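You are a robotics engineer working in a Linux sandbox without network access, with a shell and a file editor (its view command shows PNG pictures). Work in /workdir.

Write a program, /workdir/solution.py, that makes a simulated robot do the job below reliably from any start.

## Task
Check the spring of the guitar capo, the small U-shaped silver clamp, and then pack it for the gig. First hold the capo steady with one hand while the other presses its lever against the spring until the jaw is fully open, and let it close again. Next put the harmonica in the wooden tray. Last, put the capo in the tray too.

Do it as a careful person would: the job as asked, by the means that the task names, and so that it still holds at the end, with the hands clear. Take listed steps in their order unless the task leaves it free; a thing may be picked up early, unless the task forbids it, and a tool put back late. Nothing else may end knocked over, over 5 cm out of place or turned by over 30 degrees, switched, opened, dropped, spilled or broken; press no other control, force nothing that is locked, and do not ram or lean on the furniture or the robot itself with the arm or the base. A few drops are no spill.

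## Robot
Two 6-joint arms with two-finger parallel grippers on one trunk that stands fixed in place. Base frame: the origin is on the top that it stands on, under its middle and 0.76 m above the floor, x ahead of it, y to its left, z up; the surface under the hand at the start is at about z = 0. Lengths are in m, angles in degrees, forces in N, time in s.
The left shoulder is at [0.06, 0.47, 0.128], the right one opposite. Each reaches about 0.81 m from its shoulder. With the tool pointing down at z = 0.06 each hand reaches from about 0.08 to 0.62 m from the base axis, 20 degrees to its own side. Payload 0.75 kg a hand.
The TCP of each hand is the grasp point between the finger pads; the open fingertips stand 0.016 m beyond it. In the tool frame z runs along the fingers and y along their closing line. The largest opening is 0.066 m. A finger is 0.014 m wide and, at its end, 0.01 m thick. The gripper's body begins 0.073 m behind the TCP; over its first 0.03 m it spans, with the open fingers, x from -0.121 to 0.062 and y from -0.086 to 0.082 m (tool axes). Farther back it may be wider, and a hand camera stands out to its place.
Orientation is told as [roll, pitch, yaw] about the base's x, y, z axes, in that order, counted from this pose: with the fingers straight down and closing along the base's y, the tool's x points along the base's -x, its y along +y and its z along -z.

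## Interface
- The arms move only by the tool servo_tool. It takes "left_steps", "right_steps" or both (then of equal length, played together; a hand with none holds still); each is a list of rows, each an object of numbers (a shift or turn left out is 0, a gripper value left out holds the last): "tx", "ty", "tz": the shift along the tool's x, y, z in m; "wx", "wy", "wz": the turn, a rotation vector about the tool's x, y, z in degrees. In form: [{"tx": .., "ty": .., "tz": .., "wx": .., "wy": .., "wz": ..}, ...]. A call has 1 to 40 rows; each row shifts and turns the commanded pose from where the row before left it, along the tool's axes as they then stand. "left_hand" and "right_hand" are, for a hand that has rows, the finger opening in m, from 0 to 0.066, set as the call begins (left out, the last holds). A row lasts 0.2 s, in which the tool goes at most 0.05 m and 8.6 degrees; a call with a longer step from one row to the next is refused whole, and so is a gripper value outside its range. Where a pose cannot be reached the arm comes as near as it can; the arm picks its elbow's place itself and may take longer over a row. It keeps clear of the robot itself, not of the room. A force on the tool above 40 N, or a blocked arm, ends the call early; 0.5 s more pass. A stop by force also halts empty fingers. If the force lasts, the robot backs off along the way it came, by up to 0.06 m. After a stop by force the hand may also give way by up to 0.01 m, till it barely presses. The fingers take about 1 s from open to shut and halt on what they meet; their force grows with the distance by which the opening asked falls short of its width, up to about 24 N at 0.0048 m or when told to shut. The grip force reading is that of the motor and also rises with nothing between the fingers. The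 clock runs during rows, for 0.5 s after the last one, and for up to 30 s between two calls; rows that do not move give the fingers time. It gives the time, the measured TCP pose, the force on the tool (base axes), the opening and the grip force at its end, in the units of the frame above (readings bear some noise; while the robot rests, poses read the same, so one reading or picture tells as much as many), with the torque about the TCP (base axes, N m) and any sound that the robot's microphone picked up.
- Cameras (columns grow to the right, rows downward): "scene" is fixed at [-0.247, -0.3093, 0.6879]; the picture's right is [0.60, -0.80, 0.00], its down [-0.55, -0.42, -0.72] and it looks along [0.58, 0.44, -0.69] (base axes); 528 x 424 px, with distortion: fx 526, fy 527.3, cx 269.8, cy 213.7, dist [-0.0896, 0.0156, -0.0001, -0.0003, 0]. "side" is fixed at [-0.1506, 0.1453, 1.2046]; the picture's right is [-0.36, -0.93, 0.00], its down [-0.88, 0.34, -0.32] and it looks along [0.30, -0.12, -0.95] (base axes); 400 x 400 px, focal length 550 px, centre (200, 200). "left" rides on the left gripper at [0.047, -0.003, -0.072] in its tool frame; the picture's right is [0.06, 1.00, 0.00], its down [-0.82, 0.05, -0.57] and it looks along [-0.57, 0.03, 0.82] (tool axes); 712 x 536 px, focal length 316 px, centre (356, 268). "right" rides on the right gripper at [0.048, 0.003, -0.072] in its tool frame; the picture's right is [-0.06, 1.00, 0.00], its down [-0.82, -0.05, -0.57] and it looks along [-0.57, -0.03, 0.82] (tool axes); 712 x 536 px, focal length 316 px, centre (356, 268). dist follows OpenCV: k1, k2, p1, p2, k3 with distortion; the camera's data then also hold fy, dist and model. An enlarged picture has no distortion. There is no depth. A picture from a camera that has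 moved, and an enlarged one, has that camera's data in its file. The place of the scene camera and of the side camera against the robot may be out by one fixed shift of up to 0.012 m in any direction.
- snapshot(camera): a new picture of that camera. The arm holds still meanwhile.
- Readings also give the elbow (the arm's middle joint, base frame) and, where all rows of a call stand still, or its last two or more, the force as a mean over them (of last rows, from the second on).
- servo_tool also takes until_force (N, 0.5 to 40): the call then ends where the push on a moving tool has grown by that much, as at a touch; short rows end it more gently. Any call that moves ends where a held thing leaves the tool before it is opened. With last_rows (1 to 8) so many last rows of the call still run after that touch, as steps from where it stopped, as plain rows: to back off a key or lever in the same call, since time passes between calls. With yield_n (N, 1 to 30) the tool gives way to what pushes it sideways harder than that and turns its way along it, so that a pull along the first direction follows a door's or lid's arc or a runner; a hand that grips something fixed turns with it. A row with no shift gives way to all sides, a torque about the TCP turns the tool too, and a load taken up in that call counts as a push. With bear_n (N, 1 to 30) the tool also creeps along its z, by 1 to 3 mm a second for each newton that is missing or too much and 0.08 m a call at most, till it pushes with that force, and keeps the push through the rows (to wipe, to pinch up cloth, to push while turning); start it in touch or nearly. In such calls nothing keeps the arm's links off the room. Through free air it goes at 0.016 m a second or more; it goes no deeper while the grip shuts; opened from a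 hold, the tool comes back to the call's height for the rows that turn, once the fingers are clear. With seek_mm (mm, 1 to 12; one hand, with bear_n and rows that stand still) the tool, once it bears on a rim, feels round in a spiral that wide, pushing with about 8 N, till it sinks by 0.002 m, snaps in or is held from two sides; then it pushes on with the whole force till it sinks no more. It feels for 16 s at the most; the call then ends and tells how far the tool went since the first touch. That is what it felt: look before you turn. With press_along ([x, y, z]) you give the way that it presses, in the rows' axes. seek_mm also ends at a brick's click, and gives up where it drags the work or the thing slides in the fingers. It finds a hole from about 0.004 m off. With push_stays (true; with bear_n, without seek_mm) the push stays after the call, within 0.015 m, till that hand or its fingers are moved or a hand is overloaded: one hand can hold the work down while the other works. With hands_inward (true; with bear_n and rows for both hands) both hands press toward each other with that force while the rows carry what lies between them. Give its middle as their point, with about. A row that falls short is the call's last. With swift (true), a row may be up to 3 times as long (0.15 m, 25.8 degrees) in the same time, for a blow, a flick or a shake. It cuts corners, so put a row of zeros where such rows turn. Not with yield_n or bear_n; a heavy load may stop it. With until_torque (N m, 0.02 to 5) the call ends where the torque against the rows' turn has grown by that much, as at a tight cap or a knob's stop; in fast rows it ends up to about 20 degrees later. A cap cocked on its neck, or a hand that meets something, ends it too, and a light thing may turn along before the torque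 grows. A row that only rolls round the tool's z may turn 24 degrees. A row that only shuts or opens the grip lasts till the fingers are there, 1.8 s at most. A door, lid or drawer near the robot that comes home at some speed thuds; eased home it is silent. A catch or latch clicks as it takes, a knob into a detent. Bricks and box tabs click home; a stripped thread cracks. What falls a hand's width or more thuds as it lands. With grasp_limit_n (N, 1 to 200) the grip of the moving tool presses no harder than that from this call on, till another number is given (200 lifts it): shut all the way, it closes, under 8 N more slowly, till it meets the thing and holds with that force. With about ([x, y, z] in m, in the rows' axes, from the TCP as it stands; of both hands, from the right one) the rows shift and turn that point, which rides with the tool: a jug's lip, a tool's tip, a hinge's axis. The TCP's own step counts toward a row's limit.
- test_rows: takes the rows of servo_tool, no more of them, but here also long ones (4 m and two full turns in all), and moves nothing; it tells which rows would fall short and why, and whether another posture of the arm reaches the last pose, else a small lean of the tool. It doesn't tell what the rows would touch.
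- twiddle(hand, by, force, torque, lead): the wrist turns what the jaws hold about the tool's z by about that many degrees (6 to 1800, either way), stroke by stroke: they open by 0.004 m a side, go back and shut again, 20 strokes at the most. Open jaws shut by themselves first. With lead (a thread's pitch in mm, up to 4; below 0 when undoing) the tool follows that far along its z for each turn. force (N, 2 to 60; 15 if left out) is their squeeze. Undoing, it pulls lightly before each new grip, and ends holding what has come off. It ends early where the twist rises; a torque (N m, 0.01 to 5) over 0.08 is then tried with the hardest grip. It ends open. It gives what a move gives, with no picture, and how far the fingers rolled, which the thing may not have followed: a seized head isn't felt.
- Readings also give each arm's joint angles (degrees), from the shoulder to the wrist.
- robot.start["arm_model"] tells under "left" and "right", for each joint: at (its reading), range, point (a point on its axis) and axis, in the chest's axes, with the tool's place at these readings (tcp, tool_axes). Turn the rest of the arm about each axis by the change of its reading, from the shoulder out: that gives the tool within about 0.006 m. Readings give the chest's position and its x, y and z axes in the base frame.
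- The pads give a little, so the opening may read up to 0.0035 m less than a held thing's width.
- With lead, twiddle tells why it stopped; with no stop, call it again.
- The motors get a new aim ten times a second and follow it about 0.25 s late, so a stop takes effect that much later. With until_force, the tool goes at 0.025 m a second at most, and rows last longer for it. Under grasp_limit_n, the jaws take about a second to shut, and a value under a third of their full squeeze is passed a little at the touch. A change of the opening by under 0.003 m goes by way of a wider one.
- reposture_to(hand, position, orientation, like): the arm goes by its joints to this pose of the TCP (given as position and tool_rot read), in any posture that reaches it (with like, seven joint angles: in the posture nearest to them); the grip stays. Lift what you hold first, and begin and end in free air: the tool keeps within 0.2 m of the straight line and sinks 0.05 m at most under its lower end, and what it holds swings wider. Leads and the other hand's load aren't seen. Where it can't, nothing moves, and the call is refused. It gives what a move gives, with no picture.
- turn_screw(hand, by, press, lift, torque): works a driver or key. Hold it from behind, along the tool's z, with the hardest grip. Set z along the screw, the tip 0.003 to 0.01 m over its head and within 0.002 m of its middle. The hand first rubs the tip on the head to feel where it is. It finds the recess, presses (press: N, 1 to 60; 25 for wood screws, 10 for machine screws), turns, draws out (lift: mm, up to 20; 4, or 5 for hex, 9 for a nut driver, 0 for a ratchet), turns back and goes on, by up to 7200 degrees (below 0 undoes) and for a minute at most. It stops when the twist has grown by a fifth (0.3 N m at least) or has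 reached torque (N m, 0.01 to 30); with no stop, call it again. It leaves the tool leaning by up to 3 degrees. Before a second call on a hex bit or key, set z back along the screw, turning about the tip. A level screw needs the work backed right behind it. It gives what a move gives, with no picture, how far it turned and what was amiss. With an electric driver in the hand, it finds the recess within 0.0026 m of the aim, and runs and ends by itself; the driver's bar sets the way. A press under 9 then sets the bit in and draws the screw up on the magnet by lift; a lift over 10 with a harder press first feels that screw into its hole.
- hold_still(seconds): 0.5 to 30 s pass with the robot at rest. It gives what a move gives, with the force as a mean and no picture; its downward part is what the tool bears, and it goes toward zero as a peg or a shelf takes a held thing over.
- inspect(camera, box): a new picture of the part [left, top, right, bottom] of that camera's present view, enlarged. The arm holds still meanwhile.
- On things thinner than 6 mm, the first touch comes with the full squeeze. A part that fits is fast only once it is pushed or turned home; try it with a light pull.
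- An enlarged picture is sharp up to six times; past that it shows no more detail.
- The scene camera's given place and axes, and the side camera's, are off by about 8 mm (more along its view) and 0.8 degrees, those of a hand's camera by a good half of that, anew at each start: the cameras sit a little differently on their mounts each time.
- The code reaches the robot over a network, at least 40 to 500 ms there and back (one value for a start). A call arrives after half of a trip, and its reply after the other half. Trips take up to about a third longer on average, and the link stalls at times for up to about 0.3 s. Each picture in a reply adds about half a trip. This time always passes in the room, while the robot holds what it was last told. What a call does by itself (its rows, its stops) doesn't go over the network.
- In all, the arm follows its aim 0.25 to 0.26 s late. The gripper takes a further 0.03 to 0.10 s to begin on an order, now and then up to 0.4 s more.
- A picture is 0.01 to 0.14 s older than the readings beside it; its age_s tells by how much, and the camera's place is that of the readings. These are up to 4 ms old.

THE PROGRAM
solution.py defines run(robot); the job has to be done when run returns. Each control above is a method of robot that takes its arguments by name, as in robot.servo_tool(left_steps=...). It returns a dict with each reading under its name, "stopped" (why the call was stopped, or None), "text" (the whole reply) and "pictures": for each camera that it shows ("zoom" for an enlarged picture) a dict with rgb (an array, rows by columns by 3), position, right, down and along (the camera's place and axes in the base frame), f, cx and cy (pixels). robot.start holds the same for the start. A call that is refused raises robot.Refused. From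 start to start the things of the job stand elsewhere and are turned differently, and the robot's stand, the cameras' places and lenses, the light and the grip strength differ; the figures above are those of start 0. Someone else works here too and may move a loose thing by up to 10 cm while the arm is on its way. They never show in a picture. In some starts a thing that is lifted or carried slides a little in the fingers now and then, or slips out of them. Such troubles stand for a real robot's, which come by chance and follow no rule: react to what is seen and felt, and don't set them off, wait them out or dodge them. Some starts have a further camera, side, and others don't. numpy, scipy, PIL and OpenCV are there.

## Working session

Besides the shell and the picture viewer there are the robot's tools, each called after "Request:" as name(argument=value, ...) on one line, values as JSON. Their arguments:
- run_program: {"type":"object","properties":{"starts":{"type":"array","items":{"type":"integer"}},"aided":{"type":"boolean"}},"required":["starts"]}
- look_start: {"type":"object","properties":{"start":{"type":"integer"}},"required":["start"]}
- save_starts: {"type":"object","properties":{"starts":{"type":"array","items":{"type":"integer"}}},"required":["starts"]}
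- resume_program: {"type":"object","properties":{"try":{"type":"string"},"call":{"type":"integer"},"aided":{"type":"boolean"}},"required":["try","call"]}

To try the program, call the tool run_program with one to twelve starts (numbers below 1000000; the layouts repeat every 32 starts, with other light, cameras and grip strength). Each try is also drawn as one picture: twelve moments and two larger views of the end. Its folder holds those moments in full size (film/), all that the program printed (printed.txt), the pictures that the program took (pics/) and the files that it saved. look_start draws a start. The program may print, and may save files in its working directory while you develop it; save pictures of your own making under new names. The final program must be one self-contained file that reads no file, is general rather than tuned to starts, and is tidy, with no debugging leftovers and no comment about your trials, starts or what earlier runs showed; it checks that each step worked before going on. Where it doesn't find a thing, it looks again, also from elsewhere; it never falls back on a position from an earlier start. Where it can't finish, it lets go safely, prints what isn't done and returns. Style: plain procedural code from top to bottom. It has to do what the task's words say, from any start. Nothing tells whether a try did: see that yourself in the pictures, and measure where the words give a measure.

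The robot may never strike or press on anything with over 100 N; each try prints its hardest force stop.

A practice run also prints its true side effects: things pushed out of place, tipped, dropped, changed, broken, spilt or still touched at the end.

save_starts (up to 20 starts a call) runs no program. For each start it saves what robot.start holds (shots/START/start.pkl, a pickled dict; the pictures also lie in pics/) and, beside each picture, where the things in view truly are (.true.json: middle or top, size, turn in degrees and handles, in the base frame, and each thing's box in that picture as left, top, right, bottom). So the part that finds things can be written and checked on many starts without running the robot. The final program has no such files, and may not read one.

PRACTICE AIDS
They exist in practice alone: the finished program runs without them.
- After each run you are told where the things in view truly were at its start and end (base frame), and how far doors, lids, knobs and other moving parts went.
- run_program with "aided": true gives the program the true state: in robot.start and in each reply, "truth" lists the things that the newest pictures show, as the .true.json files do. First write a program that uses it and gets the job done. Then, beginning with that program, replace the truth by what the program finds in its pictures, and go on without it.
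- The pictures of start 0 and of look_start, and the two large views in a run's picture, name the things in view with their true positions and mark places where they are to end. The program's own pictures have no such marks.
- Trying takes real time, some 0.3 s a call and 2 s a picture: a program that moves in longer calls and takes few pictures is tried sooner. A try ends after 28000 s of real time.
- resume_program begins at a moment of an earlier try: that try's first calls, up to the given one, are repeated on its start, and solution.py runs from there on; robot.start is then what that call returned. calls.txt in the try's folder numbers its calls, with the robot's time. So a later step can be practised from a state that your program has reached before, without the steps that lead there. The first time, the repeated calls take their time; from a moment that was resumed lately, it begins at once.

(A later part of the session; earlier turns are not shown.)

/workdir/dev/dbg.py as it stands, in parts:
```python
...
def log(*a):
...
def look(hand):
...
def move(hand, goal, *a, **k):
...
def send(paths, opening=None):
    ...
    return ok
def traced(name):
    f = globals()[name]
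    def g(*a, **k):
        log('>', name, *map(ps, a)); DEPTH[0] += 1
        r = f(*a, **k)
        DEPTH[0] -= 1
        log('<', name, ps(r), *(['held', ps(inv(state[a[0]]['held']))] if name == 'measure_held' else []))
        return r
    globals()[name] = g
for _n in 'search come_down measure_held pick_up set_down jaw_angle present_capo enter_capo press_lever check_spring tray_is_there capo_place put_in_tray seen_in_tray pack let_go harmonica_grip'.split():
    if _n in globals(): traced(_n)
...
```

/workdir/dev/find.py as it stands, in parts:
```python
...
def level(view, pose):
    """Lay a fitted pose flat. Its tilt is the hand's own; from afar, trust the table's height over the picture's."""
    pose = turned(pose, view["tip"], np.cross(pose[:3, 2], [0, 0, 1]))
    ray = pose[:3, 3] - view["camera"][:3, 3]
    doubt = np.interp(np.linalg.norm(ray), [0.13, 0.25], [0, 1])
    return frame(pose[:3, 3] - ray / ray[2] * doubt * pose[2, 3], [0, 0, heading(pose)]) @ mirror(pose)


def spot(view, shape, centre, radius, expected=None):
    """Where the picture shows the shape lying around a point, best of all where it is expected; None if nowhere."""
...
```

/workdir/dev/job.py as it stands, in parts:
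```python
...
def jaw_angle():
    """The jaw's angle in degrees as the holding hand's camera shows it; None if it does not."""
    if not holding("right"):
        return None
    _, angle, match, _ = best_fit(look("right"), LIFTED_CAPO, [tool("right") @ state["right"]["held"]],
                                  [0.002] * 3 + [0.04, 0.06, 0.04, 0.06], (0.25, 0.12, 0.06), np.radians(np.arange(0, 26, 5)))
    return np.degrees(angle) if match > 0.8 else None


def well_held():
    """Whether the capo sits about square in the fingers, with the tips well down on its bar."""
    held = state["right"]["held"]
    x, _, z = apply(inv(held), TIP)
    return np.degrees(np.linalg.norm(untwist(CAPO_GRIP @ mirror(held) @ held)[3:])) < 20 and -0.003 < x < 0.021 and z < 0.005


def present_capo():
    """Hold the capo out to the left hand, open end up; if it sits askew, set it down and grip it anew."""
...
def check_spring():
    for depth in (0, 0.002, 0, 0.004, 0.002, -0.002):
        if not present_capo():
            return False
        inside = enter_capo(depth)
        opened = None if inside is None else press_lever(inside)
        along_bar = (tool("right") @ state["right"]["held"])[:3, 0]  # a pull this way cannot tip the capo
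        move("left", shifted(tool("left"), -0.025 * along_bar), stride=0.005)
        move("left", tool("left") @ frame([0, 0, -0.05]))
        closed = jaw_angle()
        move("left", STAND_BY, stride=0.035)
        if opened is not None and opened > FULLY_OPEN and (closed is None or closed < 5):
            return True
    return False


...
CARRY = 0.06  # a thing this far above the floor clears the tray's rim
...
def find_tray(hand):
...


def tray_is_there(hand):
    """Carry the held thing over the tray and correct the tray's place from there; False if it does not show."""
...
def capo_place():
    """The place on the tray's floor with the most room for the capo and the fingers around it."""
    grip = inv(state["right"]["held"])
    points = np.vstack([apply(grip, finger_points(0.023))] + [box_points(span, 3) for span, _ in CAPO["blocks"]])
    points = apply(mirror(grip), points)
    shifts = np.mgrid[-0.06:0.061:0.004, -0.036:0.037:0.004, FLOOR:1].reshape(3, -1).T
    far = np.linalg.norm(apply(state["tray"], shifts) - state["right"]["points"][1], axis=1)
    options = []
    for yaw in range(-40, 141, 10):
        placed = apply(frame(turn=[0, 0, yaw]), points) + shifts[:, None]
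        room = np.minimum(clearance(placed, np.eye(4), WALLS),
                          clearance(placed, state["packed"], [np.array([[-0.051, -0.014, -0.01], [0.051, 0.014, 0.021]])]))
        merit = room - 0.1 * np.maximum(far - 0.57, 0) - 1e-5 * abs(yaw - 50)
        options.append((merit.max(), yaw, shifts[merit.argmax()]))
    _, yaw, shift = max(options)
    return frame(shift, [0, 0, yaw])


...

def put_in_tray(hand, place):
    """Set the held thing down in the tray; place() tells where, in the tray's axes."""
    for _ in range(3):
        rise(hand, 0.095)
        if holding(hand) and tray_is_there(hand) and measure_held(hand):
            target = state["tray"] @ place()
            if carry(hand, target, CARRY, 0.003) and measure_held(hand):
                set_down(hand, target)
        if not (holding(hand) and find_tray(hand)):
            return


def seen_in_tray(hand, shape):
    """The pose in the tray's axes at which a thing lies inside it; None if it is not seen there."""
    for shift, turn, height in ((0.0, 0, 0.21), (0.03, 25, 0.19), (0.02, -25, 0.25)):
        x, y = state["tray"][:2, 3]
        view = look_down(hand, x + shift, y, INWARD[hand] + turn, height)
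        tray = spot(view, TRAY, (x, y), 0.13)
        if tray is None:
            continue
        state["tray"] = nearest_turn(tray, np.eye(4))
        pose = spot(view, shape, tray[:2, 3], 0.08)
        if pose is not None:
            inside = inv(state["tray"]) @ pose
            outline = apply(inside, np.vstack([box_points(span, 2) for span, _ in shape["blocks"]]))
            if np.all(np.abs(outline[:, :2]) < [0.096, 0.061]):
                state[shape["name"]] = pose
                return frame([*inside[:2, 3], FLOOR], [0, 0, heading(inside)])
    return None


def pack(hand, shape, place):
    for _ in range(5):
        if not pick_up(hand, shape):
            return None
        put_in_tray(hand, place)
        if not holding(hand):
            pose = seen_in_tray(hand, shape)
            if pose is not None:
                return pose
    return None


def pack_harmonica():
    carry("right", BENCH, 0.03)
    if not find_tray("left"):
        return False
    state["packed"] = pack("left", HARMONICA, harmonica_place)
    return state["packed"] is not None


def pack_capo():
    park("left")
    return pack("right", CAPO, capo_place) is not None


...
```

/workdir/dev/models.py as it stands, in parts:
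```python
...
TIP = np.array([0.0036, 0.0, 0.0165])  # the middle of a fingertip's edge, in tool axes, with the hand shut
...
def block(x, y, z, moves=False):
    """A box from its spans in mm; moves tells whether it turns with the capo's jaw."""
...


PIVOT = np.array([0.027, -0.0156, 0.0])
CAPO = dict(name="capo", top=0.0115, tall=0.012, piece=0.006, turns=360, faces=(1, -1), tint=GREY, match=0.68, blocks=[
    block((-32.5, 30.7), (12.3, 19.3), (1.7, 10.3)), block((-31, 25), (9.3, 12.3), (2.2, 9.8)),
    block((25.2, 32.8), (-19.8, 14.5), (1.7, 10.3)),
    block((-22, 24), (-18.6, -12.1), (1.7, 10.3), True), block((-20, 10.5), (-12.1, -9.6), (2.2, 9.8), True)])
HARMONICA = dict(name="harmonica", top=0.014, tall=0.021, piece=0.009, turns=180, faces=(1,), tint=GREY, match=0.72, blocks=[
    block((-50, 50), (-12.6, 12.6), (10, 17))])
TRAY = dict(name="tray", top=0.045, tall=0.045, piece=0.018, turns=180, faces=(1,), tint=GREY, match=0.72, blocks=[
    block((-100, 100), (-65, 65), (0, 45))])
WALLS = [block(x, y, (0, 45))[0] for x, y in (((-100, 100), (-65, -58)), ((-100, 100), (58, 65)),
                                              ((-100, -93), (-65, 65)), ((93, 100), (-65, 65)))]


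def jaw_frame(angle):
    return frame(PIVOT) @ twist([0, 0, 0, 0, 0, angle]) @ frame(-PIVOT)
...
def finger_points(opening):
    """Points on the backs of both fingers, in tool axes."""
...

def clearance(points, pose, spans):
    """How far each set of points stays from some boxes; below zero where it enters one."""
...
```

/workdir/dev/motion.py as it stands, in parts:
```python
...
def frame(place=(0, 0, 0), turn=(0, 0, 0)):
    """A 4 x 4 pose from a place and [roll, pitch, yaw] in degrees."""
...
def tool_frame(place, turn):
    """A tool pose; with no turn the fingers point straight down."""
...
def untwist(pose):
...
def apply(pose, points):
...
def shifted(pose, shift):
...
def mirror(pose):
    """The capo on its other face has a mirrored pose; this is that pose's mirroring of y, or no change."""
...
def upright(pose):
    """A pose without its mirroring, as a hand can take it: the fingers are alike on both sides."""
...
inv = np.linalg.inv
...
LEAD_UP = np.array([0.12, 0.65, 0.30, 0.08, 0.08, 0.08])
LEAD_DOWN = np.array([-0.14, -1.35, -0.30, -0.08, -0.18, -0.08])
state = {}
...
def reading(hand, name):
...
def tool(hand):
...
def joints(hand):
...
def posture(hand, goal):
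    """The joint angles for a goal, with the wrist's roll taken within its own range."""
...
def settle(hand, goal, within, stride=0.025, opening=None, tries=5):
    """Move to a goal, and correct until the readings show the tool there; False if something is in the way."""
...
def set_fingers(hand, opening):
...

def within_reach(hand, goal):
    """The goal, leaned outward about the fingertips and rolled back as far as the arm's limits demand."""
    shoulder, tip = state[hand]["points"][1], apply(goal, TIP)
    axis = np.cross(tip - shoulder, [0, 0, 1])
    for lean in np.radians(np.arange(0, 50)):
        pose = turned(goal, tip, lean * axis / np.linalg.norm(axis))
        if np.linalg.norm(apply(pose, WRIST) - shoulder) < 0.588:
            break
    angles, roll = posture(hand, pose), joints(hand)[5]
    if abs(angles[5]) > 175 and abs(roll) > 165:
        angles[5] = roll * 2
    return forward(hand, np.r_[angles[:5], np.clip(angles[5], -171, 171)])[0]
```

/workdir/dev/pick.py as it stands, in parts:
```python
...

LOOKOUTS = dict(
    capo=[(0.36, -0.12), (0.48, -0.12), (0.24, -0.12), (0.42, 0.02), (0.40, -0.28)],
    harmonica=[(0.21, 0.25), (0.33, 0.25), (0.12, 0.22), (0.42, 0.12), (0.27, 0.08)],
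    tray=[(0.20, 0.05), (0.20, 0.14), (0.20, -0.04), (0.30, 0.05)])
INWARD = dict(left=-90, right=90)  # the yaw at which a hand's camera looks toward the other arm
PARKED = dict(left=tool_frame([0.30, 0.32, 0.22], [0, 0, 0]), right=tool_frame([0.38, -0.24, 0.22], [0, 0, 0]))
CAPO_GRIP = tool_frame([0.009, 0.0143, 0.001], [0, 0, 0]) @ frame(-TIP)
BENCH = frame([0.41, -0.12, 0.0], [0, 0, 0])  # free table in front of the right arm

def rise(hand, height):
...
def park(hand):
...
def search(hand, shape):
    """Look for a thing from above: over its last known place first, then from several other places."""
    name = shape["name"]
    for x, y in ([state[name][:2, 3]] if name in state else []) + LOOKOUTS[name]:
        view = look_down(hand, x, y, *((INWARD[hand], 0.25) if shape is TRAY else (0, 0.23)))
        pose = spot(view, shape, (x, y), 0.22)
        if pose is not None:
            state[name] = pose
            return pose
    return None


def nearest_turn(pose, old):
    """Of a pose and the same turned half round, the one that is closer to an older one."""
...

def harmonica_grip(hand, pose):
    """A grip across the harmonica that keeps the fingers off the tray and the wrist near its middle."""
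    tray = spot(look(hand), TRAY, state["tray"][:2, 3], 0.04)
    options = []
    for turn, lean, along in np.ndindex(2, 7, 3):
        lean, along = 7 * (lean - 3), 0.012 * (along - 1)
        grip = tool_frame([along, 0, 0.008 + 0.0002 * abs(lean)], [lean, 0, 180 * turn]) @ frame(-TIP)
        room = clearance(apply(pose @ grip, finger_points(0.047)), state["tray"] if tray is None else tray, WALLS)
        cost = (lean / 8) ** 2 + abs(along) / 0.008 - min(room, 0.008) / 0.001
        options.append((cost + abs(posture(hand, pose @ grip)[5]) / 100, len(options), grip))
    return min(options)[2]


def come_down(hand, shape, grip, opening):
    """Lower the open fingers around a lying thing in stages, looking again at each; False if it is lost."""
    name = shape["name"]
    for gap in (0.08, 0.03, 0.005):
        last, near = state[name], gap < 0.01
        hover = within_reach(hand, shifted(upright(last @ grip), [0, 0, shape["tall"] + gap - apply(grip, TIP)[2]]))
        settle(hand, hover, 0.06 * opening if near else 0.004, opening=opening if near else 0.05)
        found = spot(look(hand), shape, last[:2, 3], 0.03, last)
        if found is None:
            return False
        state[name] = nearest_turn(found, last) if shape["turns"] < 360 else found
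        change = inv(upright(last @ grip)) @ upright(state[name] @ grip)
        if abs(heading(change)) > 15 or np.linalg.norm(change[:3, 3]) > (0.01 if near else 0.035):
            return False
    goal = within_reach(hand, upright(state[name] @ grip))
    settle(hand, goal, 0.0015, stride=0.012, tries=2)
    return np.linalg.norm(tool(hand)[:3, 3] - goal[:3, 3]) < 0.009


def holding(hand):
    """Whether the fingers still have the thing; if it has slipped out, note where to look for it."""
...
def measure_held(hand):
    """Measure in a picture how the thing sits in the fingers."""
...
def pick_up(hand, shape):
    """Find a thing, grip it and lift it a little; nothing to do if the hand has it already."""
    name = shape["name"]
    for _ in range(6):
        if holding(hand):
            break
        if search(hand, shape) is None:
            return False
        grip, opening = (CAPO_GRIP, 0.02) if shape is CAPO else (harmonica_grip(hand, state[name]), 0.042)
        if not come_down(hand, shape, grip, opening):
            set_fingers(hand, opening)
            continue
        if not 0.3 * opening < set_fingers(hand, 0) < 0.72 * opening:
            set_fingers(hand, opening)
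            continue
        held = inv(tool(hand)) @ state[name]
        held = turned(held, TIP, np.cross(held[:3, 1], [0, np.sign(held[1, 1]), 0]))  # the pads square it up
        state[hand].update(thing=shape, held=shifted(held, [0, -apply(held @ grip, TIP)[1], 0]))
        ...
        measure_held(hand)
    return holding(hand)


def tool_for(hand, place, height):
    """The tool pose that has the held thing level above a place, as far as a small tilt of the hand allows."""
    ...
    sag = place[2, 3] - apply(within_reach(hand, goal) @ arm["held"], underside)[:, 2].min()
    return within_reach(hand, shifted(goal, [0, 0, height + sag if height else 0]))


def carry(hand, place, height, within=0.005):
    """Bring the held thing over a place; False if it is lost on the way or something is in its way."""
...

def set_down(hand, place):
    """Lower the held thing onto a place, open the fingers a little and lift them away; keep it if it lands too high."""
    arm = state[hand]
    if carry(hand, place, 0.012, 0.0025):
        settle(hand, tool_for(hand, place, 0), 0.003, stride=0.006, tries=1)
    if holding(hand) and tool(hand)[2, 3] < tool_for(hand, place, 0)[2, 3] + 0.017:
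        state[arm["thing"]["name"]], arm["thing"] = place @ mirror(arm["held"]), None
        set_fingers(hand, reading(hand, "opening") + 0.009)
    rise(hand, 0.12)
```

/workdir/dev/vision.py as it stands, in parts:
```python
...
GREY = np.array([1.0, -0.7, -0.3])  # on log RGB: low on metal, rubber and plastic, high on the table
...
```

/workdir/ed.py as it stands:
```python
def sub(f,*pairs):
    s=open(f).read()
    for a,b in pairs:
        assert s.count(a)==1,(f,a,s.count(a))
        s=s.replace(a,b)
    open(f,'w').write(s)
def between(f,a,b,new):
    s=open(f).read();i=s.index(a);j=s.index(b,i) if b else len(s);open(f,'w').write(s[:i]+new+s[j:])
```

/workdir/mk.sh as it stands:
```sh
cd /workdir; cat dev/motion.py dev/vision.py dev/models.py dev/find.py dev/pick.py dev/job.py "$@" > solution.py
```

```bash
cd /workdir && cat > e3.py <<'E'
from ed import *
sub('dev/find.py',('[0.13, 0.25], [0, 1]','[0.06, 0.25], [0, 1]'))
sub('dev/motion.py',('''def within_reach(''','''def touch_down(hand):
    """Creep straight down until the hand, or what it holds, bears lightly on something."""
    rows = {hand + "_steps": [dict(tz=0.0)] * 10}
    state["readings"] = state["robot"].servo_tool(**rows, bear_n=2, press_along=(-tool(hand)[2, :3]).tolist())
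    state[hand]["command"] = joints(hand)


def within_reach('''))
sub('dev/pick.py',('''    return within_reach(hand, shifted(goal, [0, 0, height + sag if height else 0]))''','''    return within_reach(hand, shifted(goal, [0, 0, height + sag]))'''),
('''    if carry(hand, place, 0.012, 0.0025):
        settle(hand, tool_for(hand, place, 0), 0.003, stride=0.006, tries=1)
''','''    if carry(hand, place, 0.009, 0.0025):
        touch_down(hand)
'''))
sub('dev/job.py',('and z < 0.005','and z < 0.009'))
sub('dev/dbg.py',('def traced(name):','''_touch = touch_down
def touch_down(hand):
    p = tool(hand); _touch(hand)
    log('TOUCH', hand, np.round(p[:3, 3] * 1e3, 1), np.round((tool(hand)[:3, 3] - p[:3, 3]) * 1e3, 1), np.round(reading(hand, 'ft_force')), reading(hand, 'opening'), state['readings']['stopped'], repr(state['readings']['text'][:200]))
def traced(name):'''))
E
python e3.py && cat > dev/p9.py <<'E'

def check_spring():
    set_fingers('right', 0.02)
    for z in (0.03, 0.02, 0.025):
        settle('right', tool_frame([0.42, -0.16, z], [0, 0, 0]), 0.002, stride=0.012)
        touch_down('right'); set_fingers('right', 0.02); log('AFTER', tool('right')[:3, 3], reading('right', 'ft_force'))
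        move('right', tool_frame([0.42, -0.16, 0.05], [0, 0, 0]))
    for x in (0, 1):
        if not pick_up('right', CAPO): return False
        if carry('right', BENCH, 0.03): set_down('right', BENCH)
    return False
E
sh mk.sh dev/dbg.py dev/p9.py
```

```text
(no output)
```

Request:
run_program(starts=[6], aided=true)

```text
start 6: the program ran to its end; ended at 284 s after 109 calls; force stops 0; side effects: none; picture: runs/022_start6/film.png
truly, at the start (base frame, m): guitar capo middle [0.384, -0.078, 0.006], turned -34.0 degrees; capo jaw middle [0.376, -0.089, 0.006], turned to -0.0 degrees (shut 0.0, open 25.0); harmonica middle [0.178, 0.319, 0.011], turned -17.0 degrees; wooden tray top [0.22, 0.03, 0.006], turned 0.0 degrees; drive gain knob middle [0.216, -0.148, 0.043], turned to 135.0 degrees (shut 0.0, open 270.0); drive tone knob middle [0.216, -0.182, 0.043], turned to 135.0 degrees (shut 0.0, open 270.0); wooden tray middle [0.22, 0.03, 0.023], turned 0.0 degrees; aa battery middle [0.35, 0.0, 0.007], turned 0.0 degrees; patch lead plug middle [0.249, -0.181, 0.018], turned -90.0 degrees; drive pedal footswitch middle [0.144, -0.165, 0.046], slid to -0.0 (shut 0.0, open 0.002); drive pedal middle [0.18, -0.165, 0.018], turned -90.0 degrees; patch lead middle [0.308, -0.225, 0.011]; power strip switch middle [0.552, 0.365, 0.04], turned to 12.0 degrees (shut -12.0, open 12.0); echo time knob middle [0.216, -0.268, 0.043], turned to 135.0 degrees (shut 0.0, open 270.0); patch lead plug middle [0.249, -0.269, 0.018], turned -90.0 degrees; echo mix knob middle [0.216, -0.302, 0.043], turned to 135.0 degrees (shut 0.0, open 270.0)
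truly, at the end (base frame, m): guitar capo middle [0.408, -0.114, 0.006], turned -4.0 degrees; capo jaw middle [0.406, -0.128, 0.006], turned to -0.0 degrees (shut 0.0, open 25.0); harmonica middle [0.178, 0.319, 0.011], turned -17.0 degrees; wooden tray top [0.22, 0.03, 0.006], turned 0.0 degrees; patch lead middle [0.308, -0.225, 0.011]; patch lead plug middle [0.249, -0.269, 0.018], turned -90.0 degrees; echo time knob middle [0.216, -0.268, 0.043], turned to 135.0 degrees (shut 0.0, open 270.0); patch lead plug middle [0.249, -0.181, 0.018], turned -90.0 degrees; drive tone knob middle [0.216, -0.182, 0.043], turned to 135.0 degrees (shut 0.0, open 270.0); echo mix knob middle [0.216, -0.302, 0.043], turned to 135.0 degrees (shut 0.0, open 270.0); drive gain knob middle [0.216, -0.148, 0.043], turned to 135.0 degrees (shut 0.0, open 270.0); pick tin middle [0.32, 0.52, 0.012], turned 0.0 degrees; echo pedal middle [0.18, -0.285, 0.018], turned -90.0 degrees; guitar pick middle [0.305, 0.519, 0.005], turned 0.0 degrees; guitar pick middle [0.335, 0.521, 0.005], turned -180.0 degrees; drive pedal middle [0.18, -0.165, 0.018], turned -90.0 degrees
truly, parts that move: capo jaw turns from 0 (shut) to 25 (open) degrees: -0 at the start, -0 to -0 on the way, -0 at the end; drive gain knob turns from 0 (shut) to 270 (open) degrees: 135 at the start, 135 to 135 on the way, 135 at the end; drive tone knob turns from 0 (shut) to 270 (open) degrees: 135 at the start, 135 to 135 on the way, 135 at the end; drive pedal footswitch slides from 0 (shut) to 2 (open) mm: -0 at the start, -0 to -0 on the way, -0 at the end; power strip switch turns from -12 (shut) to 12 (open) degrees: 12 at the start, 12 to 12 on the way, 12 at the end; echo time knob turns from 0 (shut) to 270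 (open) degrees: 135 at the start, 135 to 135 on the way, 135 at the end; echo mix knob turns from 0 (shut) to 270 (open) degrees: 135 at the start, 135 to 135 on the way, 135 at the end
Not done: check the capo's spring; put the harmonica in the tray; put the capo in the tray
```

```bash
cd /workdir && grep -v "FIT\|> \|< search" runs/022_start6/log.txt | grep -B1 -A3 "TOUCH\|STOP" | cut -c1-330
```

```text
  14.5  move right [ 420 -160   30] err [-0.7 -0.3 -0.9] 0.5 F [12 10 -3] open 0.02
  17.2  TOUCH right [ 419.3 -160.3   29.1] [ 2.4  1.4 -2.9] [6. 5. 3.] 0.02 None 't: 17.2\nleft_position: [0.3001, 0.3201, 0.2208]\nleft_tool_rot: [-0.6, -0.4, 0.0]\nleft_ft_force: [5.0, -3.4, 1.3]\nleft_mean force: [6.22, -4.05, 1.45]\nleft_ft_torque: [0.12, 0.11, 0.05]\nleft_opening: 0'
  19.3  AFTER [ 0.4215 -0.1592  0.026 ] [0.6, 2.1, 0.7]
  21.0  move right [ 420 -160   50] err [-0.2 -1.2 -2.6] 0.3 F [ 0 -2 -8] open 0.02
  22.9  move right [ 420 -160   20] err [-0.2 -2.3  1.4] 0.1 F [3 1 4] open 0.02
  24.4  move right [ 420 -160   20] err [ 1.   0.8 -1.3] 0.1 F [-12 -11   0] open 0.02
  27.1  TOUCH right [ 421.  -159.2   18.7] [ 2.3  2.7 -7. ] [ 3.  0. 12.] 0.0202 None 't: 27.1\nleft_position: [0.2999, 0.3207, 0.2212]\nleft_tool_rot: [-0.7, -0.5, 0.0]\nleft_ft_force: [4.1, -3.3, 0.1]\nleft_mean force: [4.49, -3.01, 0.36]\nleft_ft_torque: [0.04, 0.06, -0.02]\nleft_opening: '
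  29.2  AFTER [ 0.4233 -0.1565  0.0117] [1.9, 0.3, 11.4]
  31.1  move right [ 420 -160   50] err [ -3.3  -1.6 -12.3] 0.9 F [ 0 -1 -9] open 0.0201
  32.7  move right [ 420 -160   25] err [1.3 0.3 3.8] 0.5 F [3 3 6] open 0.0201
  34.2  move right [ 420 -160   25] err [ 0.1 -0.3 -0.6] 0.2 F [4 2 6] open 0.0201
  36.9  TOUCH right [ 420.1 -160.3   24.4] [ 0.2  0.  -9.7] [4. 2. 4.] 0.0201 None 't: 36.9\nleft_position: [0.2994, 0.3205, 0.2219]\nleft_tool_rot: [-0.8, -0.6, 0.0]\nleft_ft_force: [2.3, -3.2, 0.1]\nleft_mean force: [3.41, -1.96, 0.13]\nleft_ft_torque: [0.09, 0.03, 0.07]\nleft_opening: 0'
  39.0  AFTER [ 0.4197 -0.1607  0.0138] [0.4, -0.5, 4.3]
  40.7  move right [ 420 -160   50] err [-4.3 -1.1 -9.5] 0.9 F [-1 -2 -8] open 0.0201
  43.1    move right [ 416 -161  120] err [0.2 1.3 0.6] 0.2 F [-1 -2 -9] open 0.0201
--
  75.1   < measure_held False held (12.8 14.3 16.5 | 180.0 -0.1 -180.0)
  76.0    STOPPED stopped in row 1 (right hand): the held thing left the tool; the commanded pose is now the measured one
  76.0    move right [408 -79 120] err [  0.    0.1 -81.2] 0.0 F [0 1 2] open 0.0
  78.3    move right [408 -79 120] err [-1.2  0.3 -3.1] 0.2 F [-2 -1 -7] open 0.0
  81.0    fingers right 0.0660 0.0657 0.1
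--
 164.7   move right [ 428 -106   28] err [-1.1 -1.6 -0. ] 0.3 F [2 3 5] open 0.0087
 167.4   TOUCH right [ 426.5 -107.5   27.9] [  0.   -0.3 -11.4] [3. 2. 4.] 0.0087 None 't: 167.4\nleft_position: [0.2994, 0.3206, 0.2231]\nleft_tool_rot: [-1.1, -1.0, -0.1]\nleft_ft_force: [0.2, 0.4, 0.5]\nleft_mean force: [0.12, 0.02, -0.05]\nleft_ft_torque: [0.02, -0.02, 0.01]\nleft_opening:'
 169.8   fingers right 0.0177 0.0179 0.1
 172.3   move right [ 426 -108  120] err [-0.5 -3.5 -8.3] 1.2 F [-2 -1 -8] open 0.0179
 172.3  < set_down None
--
 218.2   < measure_held False held (13.0 14.3 18.0 | -180.0 0.0 -180.0)
 219.1    STOPPED stopped in row 1 (right hand): the held thing left the tool; the commanded pose is now the measured one
 219.1    move right [ 418 -105  120] err [ -0.1  -0.2 -82.6] 0.1 F [2 3 2] open 0.0
 221.5    move right [ 418 -105  120] err [ 0.4  0.7 -2.6] 0.2 F [-2 -1 -8] open 0.0
 223.9    fingers right 0.0660 0.066 0.1
--
 270.1   move right [ 427 -106   29] err [2.  0.5 0.5] 0.2 F [4 4 5] open 0.0089
 272.7   TOUCH right [ 429.  -105.8   29.5] [  0.1  -0.7 -11.9] [-1.  0.  4.] 0.0089 None 't: 272.7\nleft_position: [0.2993, 0.3206, 0.2231]\nleft_tool_rot: [-1.1, -1.0, -0.1]\nleft_ft_force: [0.4, 0.1, -0.3]\nleft_mean force: [0.06, -0.08, -0.14]\nleft_ft_torque: [0.0, 0.0, -0.03]\nleft_opening:'
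 275.1   fingers right 0.0179 0.0179 0.1
 277.6   move right [ 429 -107  120] err [-3.1 -3.  -9.2] 1.2 F [-2  0 -7] open 0.0179
 277.6  < set_down None
```

```bash
cd /workdir && grep -B4 -A1 " 75.1   > measure\| 218.2   > measure" runs/022_start6/log.txt | cut -c1-130; grep "fingers right 0.0000" runs/022_start6/log.txt; awk '$2>68 && $2<77' runs/022_start6/calls.txt; cat > dev/p10.py <<'E'

def run(robot):
    state.clear(); state.update(robot=robot, readings=robot.start)
    def show(r, tag):
        s = robot.snapshot(camera='right')
        c = [x for x in s['truth'] if x['name'] == 'guitar capo']
        print(tag, r['t'], r['right_position'], r['right_opening'], r['right_finger_force'], c and (c[0]['centre'], c[0]['yaw'], c[0]['tilt']), r['stopped'])
    show(robot.start, 'start')
    show(robot.hold_still(seconds=4), 'wait')
    for i in range(9):
        show(robot.servo_tool(right_steps=[dict(tz=-0.004)] * 2), 'lift')
    for i in range(3):
        show(robot.hold_still(seconds=1), 'wait')
E
sh mk.sh dev/p10.py
```

```text
  70.7    move right [408 -77  10] err [-0.3  0.1 -1.2] 0.3 F [12 14  5] open 0.0196
  70.7   < come_down True
  72.9   fingers right 0.0000 0.0094 32.5
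  75.1   move right [408 -78  39] err [ 0.2 -0.9 -2.3] 0.2 F [-1 -1 -9] open 0.0
  75.1   > measure_held right
  75.1   < measure_held False held (12.8 14.3 16.5 | 180.0 -0.1 -180.0)
--
 213.7    move right [ 421 -106   10] err [ 2.4 -1.5  0.9] 0.3 F [ -6 -10   3] open 0.0192
 213.7   < come_down True
 216.0   fingers right 0.0000 0.0097 33.0
 218.2   move right [ 421 -106   41] err [-3.1  1.3 -4.2] 0.6 F [-1 -1 -9] open 0.0
 218.2   > measure_held right
 218.2   < measure_held False held (13.0 14.3 18.0 | -180.0 0.0 -180.0)
  72.9   fingers right 0.0000 0.0094 32.5
 154.1   fingers right 0.0000 0.0091 32.6
 216.0   fingers right 0.0000 0.0097 33.0
 262.3   fingers right 0.0000 0.009 33.1
28 69.2 s servo_tool
29 70.7 s servo_tool
30 72.9 s servo_tool
31 75.1 s servo_tool
32 76.0 s servo_tool
```

Request:
resume_program(try="022_start6", call=30, aided=true)

```text
start 6: the program ran to its end; ended at 95 s after 27 calls; force stops 0; side effects: none; picture: runs/023_start6/film.png
truly, at the start (base frame, m): guitar capo middle [0.384, -0.078, 0.006], turned -34.0 degrees; capo jaw middle [0.376, -0.089, 0.006], turned to -0.0 degrees (shut 0.0, open 25.0); harmonica middle [0.178, 0.319, 0.011], turned -17.0 degrees; wooden tray top [0.22, 0.03, 0.006], turned 0.0 degrees; drive gain knob middle [0.216, -0.148, 0.043], turned to 135.0 degrees (shut 0.0, open 270.0); drive tone knob middle [0.216, -0.182, 0.043], turned to 135.0 degrees (shut 0.0, open 270.0); wooden tray middle [0.22, 0.03, 0.023], turned 0.0 degrees; aa battery middle [0.35, 0.0, 0.007], turned 0.0 degrees; patch lead plug middle [0.249, -0.181, 0.018], turned -90.0 degrees; drive pedal footswitch middle [0.144, -0.165, 0.046], slid to -0.0 (shut 0.0, open 0.002); drive pedal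 middle [0.18, -0.165, 0.018], turned -90.0 degrees; patch lead middle [0.308, -0.225, 0.011]; power strip switch middle [0.552, 0.365, 0.04], turned to 12.0 degrees (shut -12.0, open 12.0); echo time knob middle [0.216, -0.268, 0.043], turned to 135.0 degrees (shut 0.0, open 270.0); patch lead plug middle [0.249, -0.269, 0.018], turned -90.0 degrees; echo mix knob middle [0.216, -0.302, 0.043], turned to 135.0 degrees (shut 0.0, open 270.0)
truly, at the end (base frame, m): guitar capo middle [0.384, -0.082, 0.006], turned -33.0 degrees; capo jaw middle [0.376, -0.094, 0.006], turned to -0.0 degrees (shut 0.0, open 25.0); harmonica middle [0.178, 0.319, 0.011], turned -17.0 degrees; wooden tray top [0.22, 0.03, 0.006], turned 0.0 degrees; aa battery middle [0.35, 0.0, 0.007], turned 0.0 degrees; patch lead middle [0.308, -0.225, 0.011]; patch lead plug middle [0.249, -0.181, 0.018], turned -90.0 degrees; drive gain knob middle [0.216, -0.148, 0.043], turned to 135.0 degrees (shut 0.0, open 270.0); drive tone knob middle [0.216, -0.182, 0.043], turned to 135.0 degrees (shut 0.0, open 270.0); wooden tray middle [0.22, 0.03, 0.023], turned 0.0 degrees; drive pedal middle [0.18, -0.165, 0.018], turned -90.0 degrees; patch lead plug middle [0.249, -0.269, 0.018], turned -90.0 degrees; echo time knob middle [0.216, -0.268, 0.043], turned to 135.0 degrees (shut 0.0, open 270.0); drive pedal footswitch middle [0.144, -0.165, 0.046], slid to -0.0 (shut 0.0, open 0.002); echo mix knob middle [0.216, -0.302, 0.043], turned to 135.0 degrees (shut 0.0, open 270.0); pick tin middle [0.32, 0.52, 0.012], turned 0.0 degrees
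truly, parts that move: capo jaw turns from 0 (shut) to 25 (open) degrees: -0 at the start, -0 to -0 on the way, -0 at the end; drive gain knob turns from 0 (shut) to 270 (open) degrees: 135 at the start, 135 to 135 on the way, 135 at the end; drive tone knob turns from 0 (shut) to 270 (open) degrees: 135 at the start, 135 to 135 on the way, 135 at the end; drive pedal footswitch slides from 0 (shut) to 2 (open) mm: -0 at the start, -0 to -0 on the way, -0 at the end; power strip switch turns from -12 (shut) to 12 (open) degrees: 12 at the start, 12 to 12 on the way, 12 at the end; echo time knob turns from 0 (shut) to 270 (open) degrees: 135 at the start, 135 to 135 on the way, 135 at the end; echo mix knob turns from 0 (shut) to 270 (open) degrees: 135 at the start, 135 to 135 on the way, 135 at the end
start 72.2 [0.4086, -0.0781, 0.011] 0.0091 32.6 ([0.383, -0.078, 0.006], -35.0, 1) None
wait 77.1 [0.4088, -0.0782, 0.0114] 0.009 33.3 ([0.384, -0.078, 0.006], -35.0, 2) None
lift 78.5 [0.407, -0.0799, 0.0115] 0.0093 33.2 ([0.381, -0.08, 0.007], -35.0, 2) None
lift 79.8 [0.4049, -0.0822, 0.0119] 0.0092 32.6 ([0.379, -0.082, 0.007], -34.0, 2) None
lift 81.0 [0.4051, -0.0823, 0.0185] 0.0092 32.4 ([0.379, -0.082, 0.014], -34.0, 2) None
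lift 82.4 [0.406, -0.0811, 0.0261] 0.0092 32.9 ([0.38, -0.081, 0.022], -34.0, 2) None
lift 83.7 [0.4056, -0.0817, 0.0345] 0.0104 0.8 ([0.384, -0.082, 0.007], -34.0, 4) None
lift 84.9 [0.4063, -0.0813, 0.0381] 0.0 25.5 ([0.384, -0.082, 0.006], -33.0, 0) stopped in row 2 (right hand): the held thing left the tool; the commanded pose is now the measured one
lift 86.2 [0.4051, -0.0821, 0.0391] 0.0 25.9 ([0.384, -0.082, 0.006], -33.0, 0) None
lift 87.5 [0.4042, -0.0831, 0.0414] 0.0 25.5 ([0.384, -0.082, 0.006], -33.0, 0) None
lift 88.8 [0.4047, -0.0826, 0.0469] 0.0 25.7 ([0.384, -0.082, 0.006], -33.0, 0) None
wait 90.8 [0.4049, -0.0823, 0.0476] 0.0 25.3 ([0.384, -0.082, 0.006], -33.0, 0) None
wait 92.7 [0.4051, -0.0821, 0.0484] 0.0 25.7 ([0.384, -0.082, 0.006], -33.0, 0) None
wait 94.5 [0.4051, -0.0819, 0.049] 0.0 26.4 ([0.384, -0.082, 0.006], -33.0, 0) None
```

```bash
cd /workdir
cat > e4.py <<'E'
from ed import *
between('dev/motion.py','def touch_down','def within_reach','''def touch_down(hand):
    """Creep straight down until what the hand holds bears lightly on something."""
    before, rows = joints(hand), {hand + "_steps": [dict(tz=0.0)] * 18}
    state["readings"] = state["robot"].servo_tool(**rows, bear_n=3, press_along=(-tool(hand)[2, :3]).tolist())
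    now = joints(hand)
    state[hand]["command"] = now + np.clip(15 * (now - before), LEAD_DOWN, LEAD_UP)


''')
between('dev/models.py','PIVOT = ','TRAY = ','''PIVOT = np.array([0.027, -0.0156, 0.0])
# holds: where the fingertips go (x, y, z in mm), the hand's yaw, and how much less welcome that hold is.
CAPO = dict(
    name="capo", top=0.0115, tall=0.012, piece=0.006, turns=360, faces=(1, -1), tint=GREY, match=0.68, opening=0.02,
    blocks=[block((-32.5, 30.7), (12.3, 19.3), (1.7, 10.3)), block((-31, 25), (9.3, 12.3), (2.2, 9.8)),
            block((25.2, 32.8), (-19.8, 14.5), (1.7, 10.3)), block((-22, 24), (-18.6, -12.1), (1.7, 10.3), True),
            block((-20, 10.5), (-12.1, -9.6), (2.2, 9.8), True)],
    holds=[(8, 14.3, 1, 0, 0), (-4, 14.3, 1, 180, 7), (0, -14.1, 1, 0, 8), (0, -14.1, 1, 180, 8),
           (29, -1, 1, 90, 8), (29, -1, 1, -90, 8)])
HARMONICA = dict(
    name="harmonica", top=0.014, tall=0.021, piece=0.009, turns=180, faces=(1,), tint=GREY, match=0.72, opening=0.042,
    blocks=[block((-50, 50), (-12.6, 12.6), (10, 17))],
    holds=[(x, 0, 8, yaw, abs(x) / 8) for x in (-24, -12, 0, 12, 24) for yaw in (0, 180)])
''')
between('dev/pick.py','LOOKOUTS = ','INWARD','''LOOKOUTS = dict(
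    capo=[(0.36, -0.12), (0.48, -0.12), (0.42, 0.02), (0.24, -0.12), (0.22, 0.04), (0.40, -0.28), (0.36, 0.14)],
    harmonica=[(0.21, 0.25), (0.33, 0.25), (0.12, 0.22), (0.21, 0.08), (0.40, 0.10), (0.24, 0.40)],
    tray=[(0.20, 0.05), (0.20, 0.14), (0.20, -0.04), (0.30, 0.05)])
''')
sub('dev/pick.py',('CAPO_GRIP = tool_frame([0.009, 0.0143, 0.001], [0, 0, 0]) @ frame(-TIP)\n',''),
('''        grip, opening = (CAPO_GRIP, 0.02) if shape is CAPO else (harmonica_grip(hand, state[name]), 0.042)
        if not come_down(hand, shape, grip, opening):
            set_fingers(hand, opening)
            continue
        if not 0.3 * opening < set_fingers(hand, 0) < 0.72 * opening:
''','''        grip = choose_grip(hand, shape)
        if not (come_down(hand, shape, grip) and 0.28 * opening < set_fingers(hand, 0) < 0.72 * opening):
'''),
('''    name = shape["name"]
    for _ in range(6):''','''    name, opening = shape["name"], shape["opening"]
    for _ in range(8):'''),
('''def come_down(hand, shape, grip, opening):
    """Lower the open fingers around a lying thing in stages, looking again at each; False if it is lost."""
    name = shape["name"]''','''def come_down(hand, shape, grip):
    """Lower the open fingers around a lying thing in stages, looking again at each; False if it is lost."""
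    name, opening = shape["name"], shape["opening"]'''))
between('dev/pick.py','def harmonica_grip','def come_down','''def room(points):
    """How far each set of points, given in the tray's axes, stays from its walls and from the packed harmonica."""
    free = clearance(points, np.eye(4), WALLS)
    if state.get("packed") is None:
        return free
    return np.minimum(free, clearance(points, state["packed"], [block((-51, 51), (-14, 14), (-10, 21))[0]]))


def choose_grip(hand, shape):
    """The tool's pose on a lying thing that is most upright, keeps the fingers off the tray and suits the wrist."""
    pose, tray = state[shape["name"]], state.get("tray")
    if tray is not None and np.linalg.norm(pose[:3, 3] - tray[:3, 3]) < 0.25:
        seen = spot(look(hand), TRAY, tray[:2, 3], 0.04, tray)
        tray = tray if seen is None else nearest_turn(seen, tray)
    fingers, options = finger_points(shape["opening"] + 0.005), []
    for x, y, z, yaw, cost in shape["holds"]:
        for lean in range(-21, 22, 7):
            grip = tool_frame(np.array([x, y, z + 0.2 * abs(lean)]) / 1000, [lean, 0, yaw]) @ frame(-TIP)
            goal = within_reach(hand, upright(pose @ grip))
            slant = np.degrees(np.arcsin(goal[2, 1]))
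            lack = 0 if tray is None else max(0, 0.008 - room(apply(inv(tray) @ goal, fingers)))
            strain = abs(posture(hand, goal)[5]) / 100
            options.append((cost + (slant / 10) ** 2 + (lean / 14) ** 2 + lack / 0.001 + strain, len(options), grip))
    return min(options)[2]


''')
sub('dev/job.py',('''    held = state["right"]["held"]
    x, _, z = apply(inv(held), TIP)
    return np.degrees(np.linalg.norm(untwist(CAPO_GRIP @ mirror(held) @ held)[3:])) < 20 and -0.003 < x < 0.021 and z < 0.009''',
'''    grip = inv(state["right"]["held"])
    x, y, z = apply(grip, TIP)
    askew = np.linalg.norm(untwist(tool_frame([0, 0, 0], [0, 0, 0]) @ upright(grip))[3:])
    return np.degrees(askew) < 20 and -0.003 < x < 0.021 and y > 0.008 and z < 0.009'''),
('''        room = np.minimum(clearance(placed, np.eye(4), WALLS),
                          clearance(placed, state["packed"], [np.array([[-0.051, -0.014, -0.01], [0.051, 0.014, 0.021]])]))
        merit = room -''','''        merit = room(placed) -'''),
('''        if not present_capo():
            return False
        inside''','''        if not holding("right"):
            park("left")
        if not present_capo():
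            return False
        inside'''),
('''        park("left")
        while steps''','''        find_tray("left")
        while steps'''))
between('dev/job.py','def put_in_tray','def seen_in_tray','''def put_in_tray(hand, place):
    """Set the held thing down in the tray, where place() tells in the tray's axes; False if it slips or stays held."""
    for _ in range(3):
        rise(hand, 0.095)
        if holding(hand) and tray_is_there(hand) and measure_held(hand):
            target = state["tray"] @ place()
            if carry(hand, target, CARRY, 0.003) and measure_held(hand) and set_down(hand, target):
                return True
        if not (holding(hand) and find_tray(hand)):
            break
    return False


''')
between('dev/job.py','def pack(','def pack_harmonica','''def pack(hand, shape, place):
    """Put a thing in the tray and see that it lies there; if it slips on the way, pick it up and set it down anew."""
    for _ in range(7):
        if not pick_up(hand, shape):
            break
        if put_in_tray(hand, place):
            pose = seen_in_tray(hand, shape)
            if pose is not None:
                return pose
    return None if holding(hand) else seen_in_tray(hand, shape)


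''')
between('dev/pick.py','def set_down',None,'''def set_down(hand, place):
    """Lower the held thing onto a place, open the fingers a little and lift them away; keep it if it lands too high."""
    arm, landed = state[hand], False
    if carry(hand, place, 0.009, 0.0025):
        touch_down(hand)
        landed = holding(hand) and tool(hand)[2, 3] < tool_for(hand, place, 0.015)[2, 3]
    if landed:
        state[arm["thing"]["name"]], arm["thing"] = place @ mirror(arm["held"]), None
        set_fingers(hand, reading(hand, "opening") + 0.009)
    rise(hand, 0.12)
    return landed
''')
sub('dev/dbg.py',('let_go harmonica_grip','let_go choose_grip'),(", repr(state['readings']['text'][:200]))",")"))
E
python e4.py && cat > dev/p9.py <<'E'

_check = check_spring
def check_spring():
    for i in range(4):
        park('left')
        if not present_capo(): return False
        if np.linalg.det(state['right']['held']) < 0: break
        log('DROP'); send({'right': [state['right']['command']] * 3}, 0.014); set_fingers('right', 0)
    return _check()
E
sh mk.sh dev/dbg.py dev/p9.py && python -c "import solution"
```

```text
(no output)
```

Request:
run_program(starts=[9,10], aided=true)

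```text
start 9: the program ran to its end; ended at 338 s after 118 calls; force stops 0; side effects: none; picture: runs/024_start9/film.png
truly, at the start (base frame, m): guitar capo middle [0.408, -0.151, 0.006], turned -87.0 degrees; capo jaw middle [0.393, -0.151, 0.006], turned to -0.0 degrees (shut 0.0, open 25.0); harmonica middle [0.257, 0.301, 0.011], turned 102.0 degrees; wooden tray top [0.17, 0.03, 0.006], turned 0.0 degrees; patch lead middle [0.258, -0.225, 0.011]; patch lead plug middle [0.199, -0.181, 0.018], turned -90.0 degrees; patch lead plug middle [0.199, -0.269, 0.018], turned -90.0 degrees; drive tone knob middle [0.166, -0.182, 0.043], turned to 135.0 degrees (shut 0.0, open 270.0); aa battery middle [0.3, 0.0, 0.007], turned 0.0 degrees; drive gain knob middle [0.166, -0.148, 0.043], turned to 135.0 degrees (shut 0.0, open 270.0); echo time knob middle [0.166, -0.268, 0.043], turned to 135.0 degrees (shut 0.0, open 270.0); echo mix knob middle [0.166, -0.302, 0.043], turned to 135.0 degrees (shut 0.0, open 270.0); power strip switch middle [0.502, 0.365, 0.04], turned to 12.0 degrees (shut -12.0, open 12.0); drive pedal middle [0.13, -0.165, 0.018], turned -90.0 degrees; wooden tray middle [0.17, 0.03, 0.023], turned 0.0 degrees; echo pedal middle [0.13, -0.285, 0.018], turned -90.0 degrees
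truly, at the end (base frame, m): guitar capo middle [0.211, 0.01, 0.012], turned 121.0 degrees; capo jaw middle [0.199, 0.002, 0.012], turned to -0.0 degrees (shut 0.0, open 25.0); harmonica middle [0.143, 0.034, 0.017], turned -146.0 degrees; wooden tray top [0.17, 0.03, 0.006], turned 0.0 degrees; patch lead middle [0.258, -0.225, 0.011]; patch lead plug middle [0.199, -0.269, 0.018], turned -90.0 degrees; power strip switch middle [0.502, 0.365, 0.04], turned to 12.0 degrees (shut -12.0, open 12.0); patch lead plug middle [0.199, -0.181, 0.018], turned -90.0 degrees; echo time knob middle [0.166, -0.268, 0.043], turned to 135.0 degrees (shut 0.0, open 270.0); drive tone knob middle [0.166, -0.182, 0.043], turned to 135.0 degrees (shut 0.0, open 270.0); echo mix knob middle [0.166, -0.302, 0.043], turned to 135.0 degrees (shut 0.0, open 270.0); drive gain knob middle [0.166, -0.148, 0.043], turned to 135.0 degrees (shut 0.0, open 270.0); pick tin middle [0.27, 0.52, 0.012], turned 0.0 degrees; guitar pick middle [0.285, 0.521, 0.005], turned -180.0 degrees; guitar pick middle [0.255, 0.519, 0.005], turned 0.0 degrees; echo pedal middle [0.13, -0.285, 0.018], turned -90.0 degrees
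truly, parts that move: capo jaw turns from 0 (shut) to 25 (open) degrees: -0 at the start, -0 to 25 on the way, -0 at the end; drive tone knob turns from 0 (shut) to 270 (open) degrees: 135 at the start, 135 to 135 on the way, 135 at the end; drive gain knob turns from 0 (shut) to 270 (open) degrees: 135 at the start, 135 to 135 on the way, 135 at the end; echo time knob turns from 0 (shut) to 270 (open) degrees: 135 at the start, 135 to 135 on the way, 135 at the end; echo mix knob turns from 0 (shut) to 270 (open) degrees: 135 at the start, 135 to 135 on the way, 135 at the end; power strip switch turns from -12 (shut) to 12 (open) degrees: 12 at the start, 12 to 12 on the way, 12 at the end; drive pedal footswitch slides from 0 (shut) to 2 (open) mm: -0 at the start, -0 to -0 on the way, -0 at the end; echo pedal footswitch slides from 0 (shut) to 2 (open) mm: -0 at the start, -0 to -0 on the way, -0 at the end
All done.

start 10: the program ran to its end; ended at 637 s after 218 calls; force stops 0; side effects: none; picture: runs/024_start10/film.png
truly, at the start (base frame, m): guitar capo middle [0.393, -0.214, 0.006], turned -124.0 degrees; capo jaw middle [0.381, -0.206, 0.006], turned to -0.0 degrees (shut 0.0, open 25.0); harmonica middle [0.278, 0.258, 0.011], turned 58.0 degrees; wooden tray top [0.17, 0.03, 0.006], turned 0.0 degrees; aa battery middle [0.3, 0.0, 0.007], turned 0.0 degrees; drive tone knob middle [0.166, -0.182, 0.043], turned to 135.0 degrees (shut 0.0, open 270.0); patch lead middle [0.258, -0.225, 0.011]; drive gain knob middle [0.166, -0.148, 0.043], turned to 135.0 degrees (shut 0.0, open 270.0); patch lead plug middle [0.199, -0.181, 0.018], turned -90.0 degrees; echo time knob middle [0.166, -0.268, 0.043], turned to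 135.0 degrees (shut 0.0, open 270.0); patch lead plug middle [0.199, -0.269, 0.018], turned -90.0 degrees; echo mix knob middle [0.166, -0.302, 0.043], turned to 135.0 degrees (shut 0.0, open 270.0); power strip switch middle [0.502, 0.365, 0.04], turned to 12.0 degrees (shut -12.0, open 12.0); drive pedal middle [0.13, -0.165, 0.018], turned -90.0 degrees; drive pedal footswitch middle [0.094, -0.165, 0.046], slid to -0.0 (shut 0.0, open 0.002); wooden tray middle [0.17, 0.03, 0.023], turned 0.0 degrees
truly, at the end (base frame, m): guitar capo middle [0.412, -0.118, 0.006], turned 128.0 degrees; capo jaw middle [0.401, -0.127, 0.006], turned to -0.0 degrees (shut 0.0, open 25.0); harmonica middle [0.278, 0.258, 0.011], turned 58.0 degrees; wooden tray top [0.17, 0.03, 0.006], turned 0.0 degrees; patch lead middle [0.258, -0.225, 0.011]; patch lead plug middle [0.199, -0.269, 0.018], turned -90.0 degrees; patch lead plug middle [0.199, -0.181, 0.018], turned -90.0 degrees; power strip switch middle [0.502, 0.365, 0.04], turned to 12.0 degrees (shut -12.0, open 12.0); echo time knob middle [0.166, -0.268, 0.043], turned to 135.0 degrees (shut 0.0, open 270.0); drive tone knob middle [0.166, -0.182, 0.043], turned to 135.0 degrees (shut 0.0, open 270.0); echo mix knob middle [0.166, -0.302, 0.043], turned to 135.0 degrees (shut 0.0, open 270.0); pick tin middle [0.27, 0.52, 0.012], turned 0.0 degrees; guitar pick middle [0.285, 0.521, 0.005], turned -180.0 degrees; drive gain knob middle [0.166, -0.148, 0.043], turned to 135.0 degrees (shut 0.0, open 270.0); guitar pick middle [0.255, 0.519, 0.005], turned 0.0 degrees; echo pedal middle [0.13, -0.285, 0.018], turned -90.0 degrees
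truly, parts that move: capo jaw turns from 0 (shut) to 25 (open) degrees: -0 at the start, -0 to 25 on the way, -0 at the end; drive tone knob turns from 0 (shut) to 270 (open) degrees: 135 at the start, 135 to 135 on the way, 135 at the end; drive gain knob turns from 0 (shut) to 270 (open) degrees: 135 at the start, 135 to 135 on the way, 135 at the end; echo time knob turns from 0 (shut) to 270 (open) degrees: 135 at the start, 135 to 135 on the way, 135 at the end; echo mix knob turns from 0 (shut) to 270 (open) degrees: 135 at the start, 135 to 135 on the way, 135 at the end; power strip switch turns from -12 (shut) to 12 (open) degrees: 12 at the start, 12 to 12 on the way, 12 at the end; drive pedal footswitch slides from 0 (shut) to 2 (open) mm: -0 at the start, -0 to -0 on the way, -0 at the end; echo pedal footswitch slides from 0 (shut) to 2 (open) mm: -0 at the start, -0 to -0 on the way, -0 at the end
Not done: check the capo's spring; put the harmonica in the tray; put the capo in the tray
```

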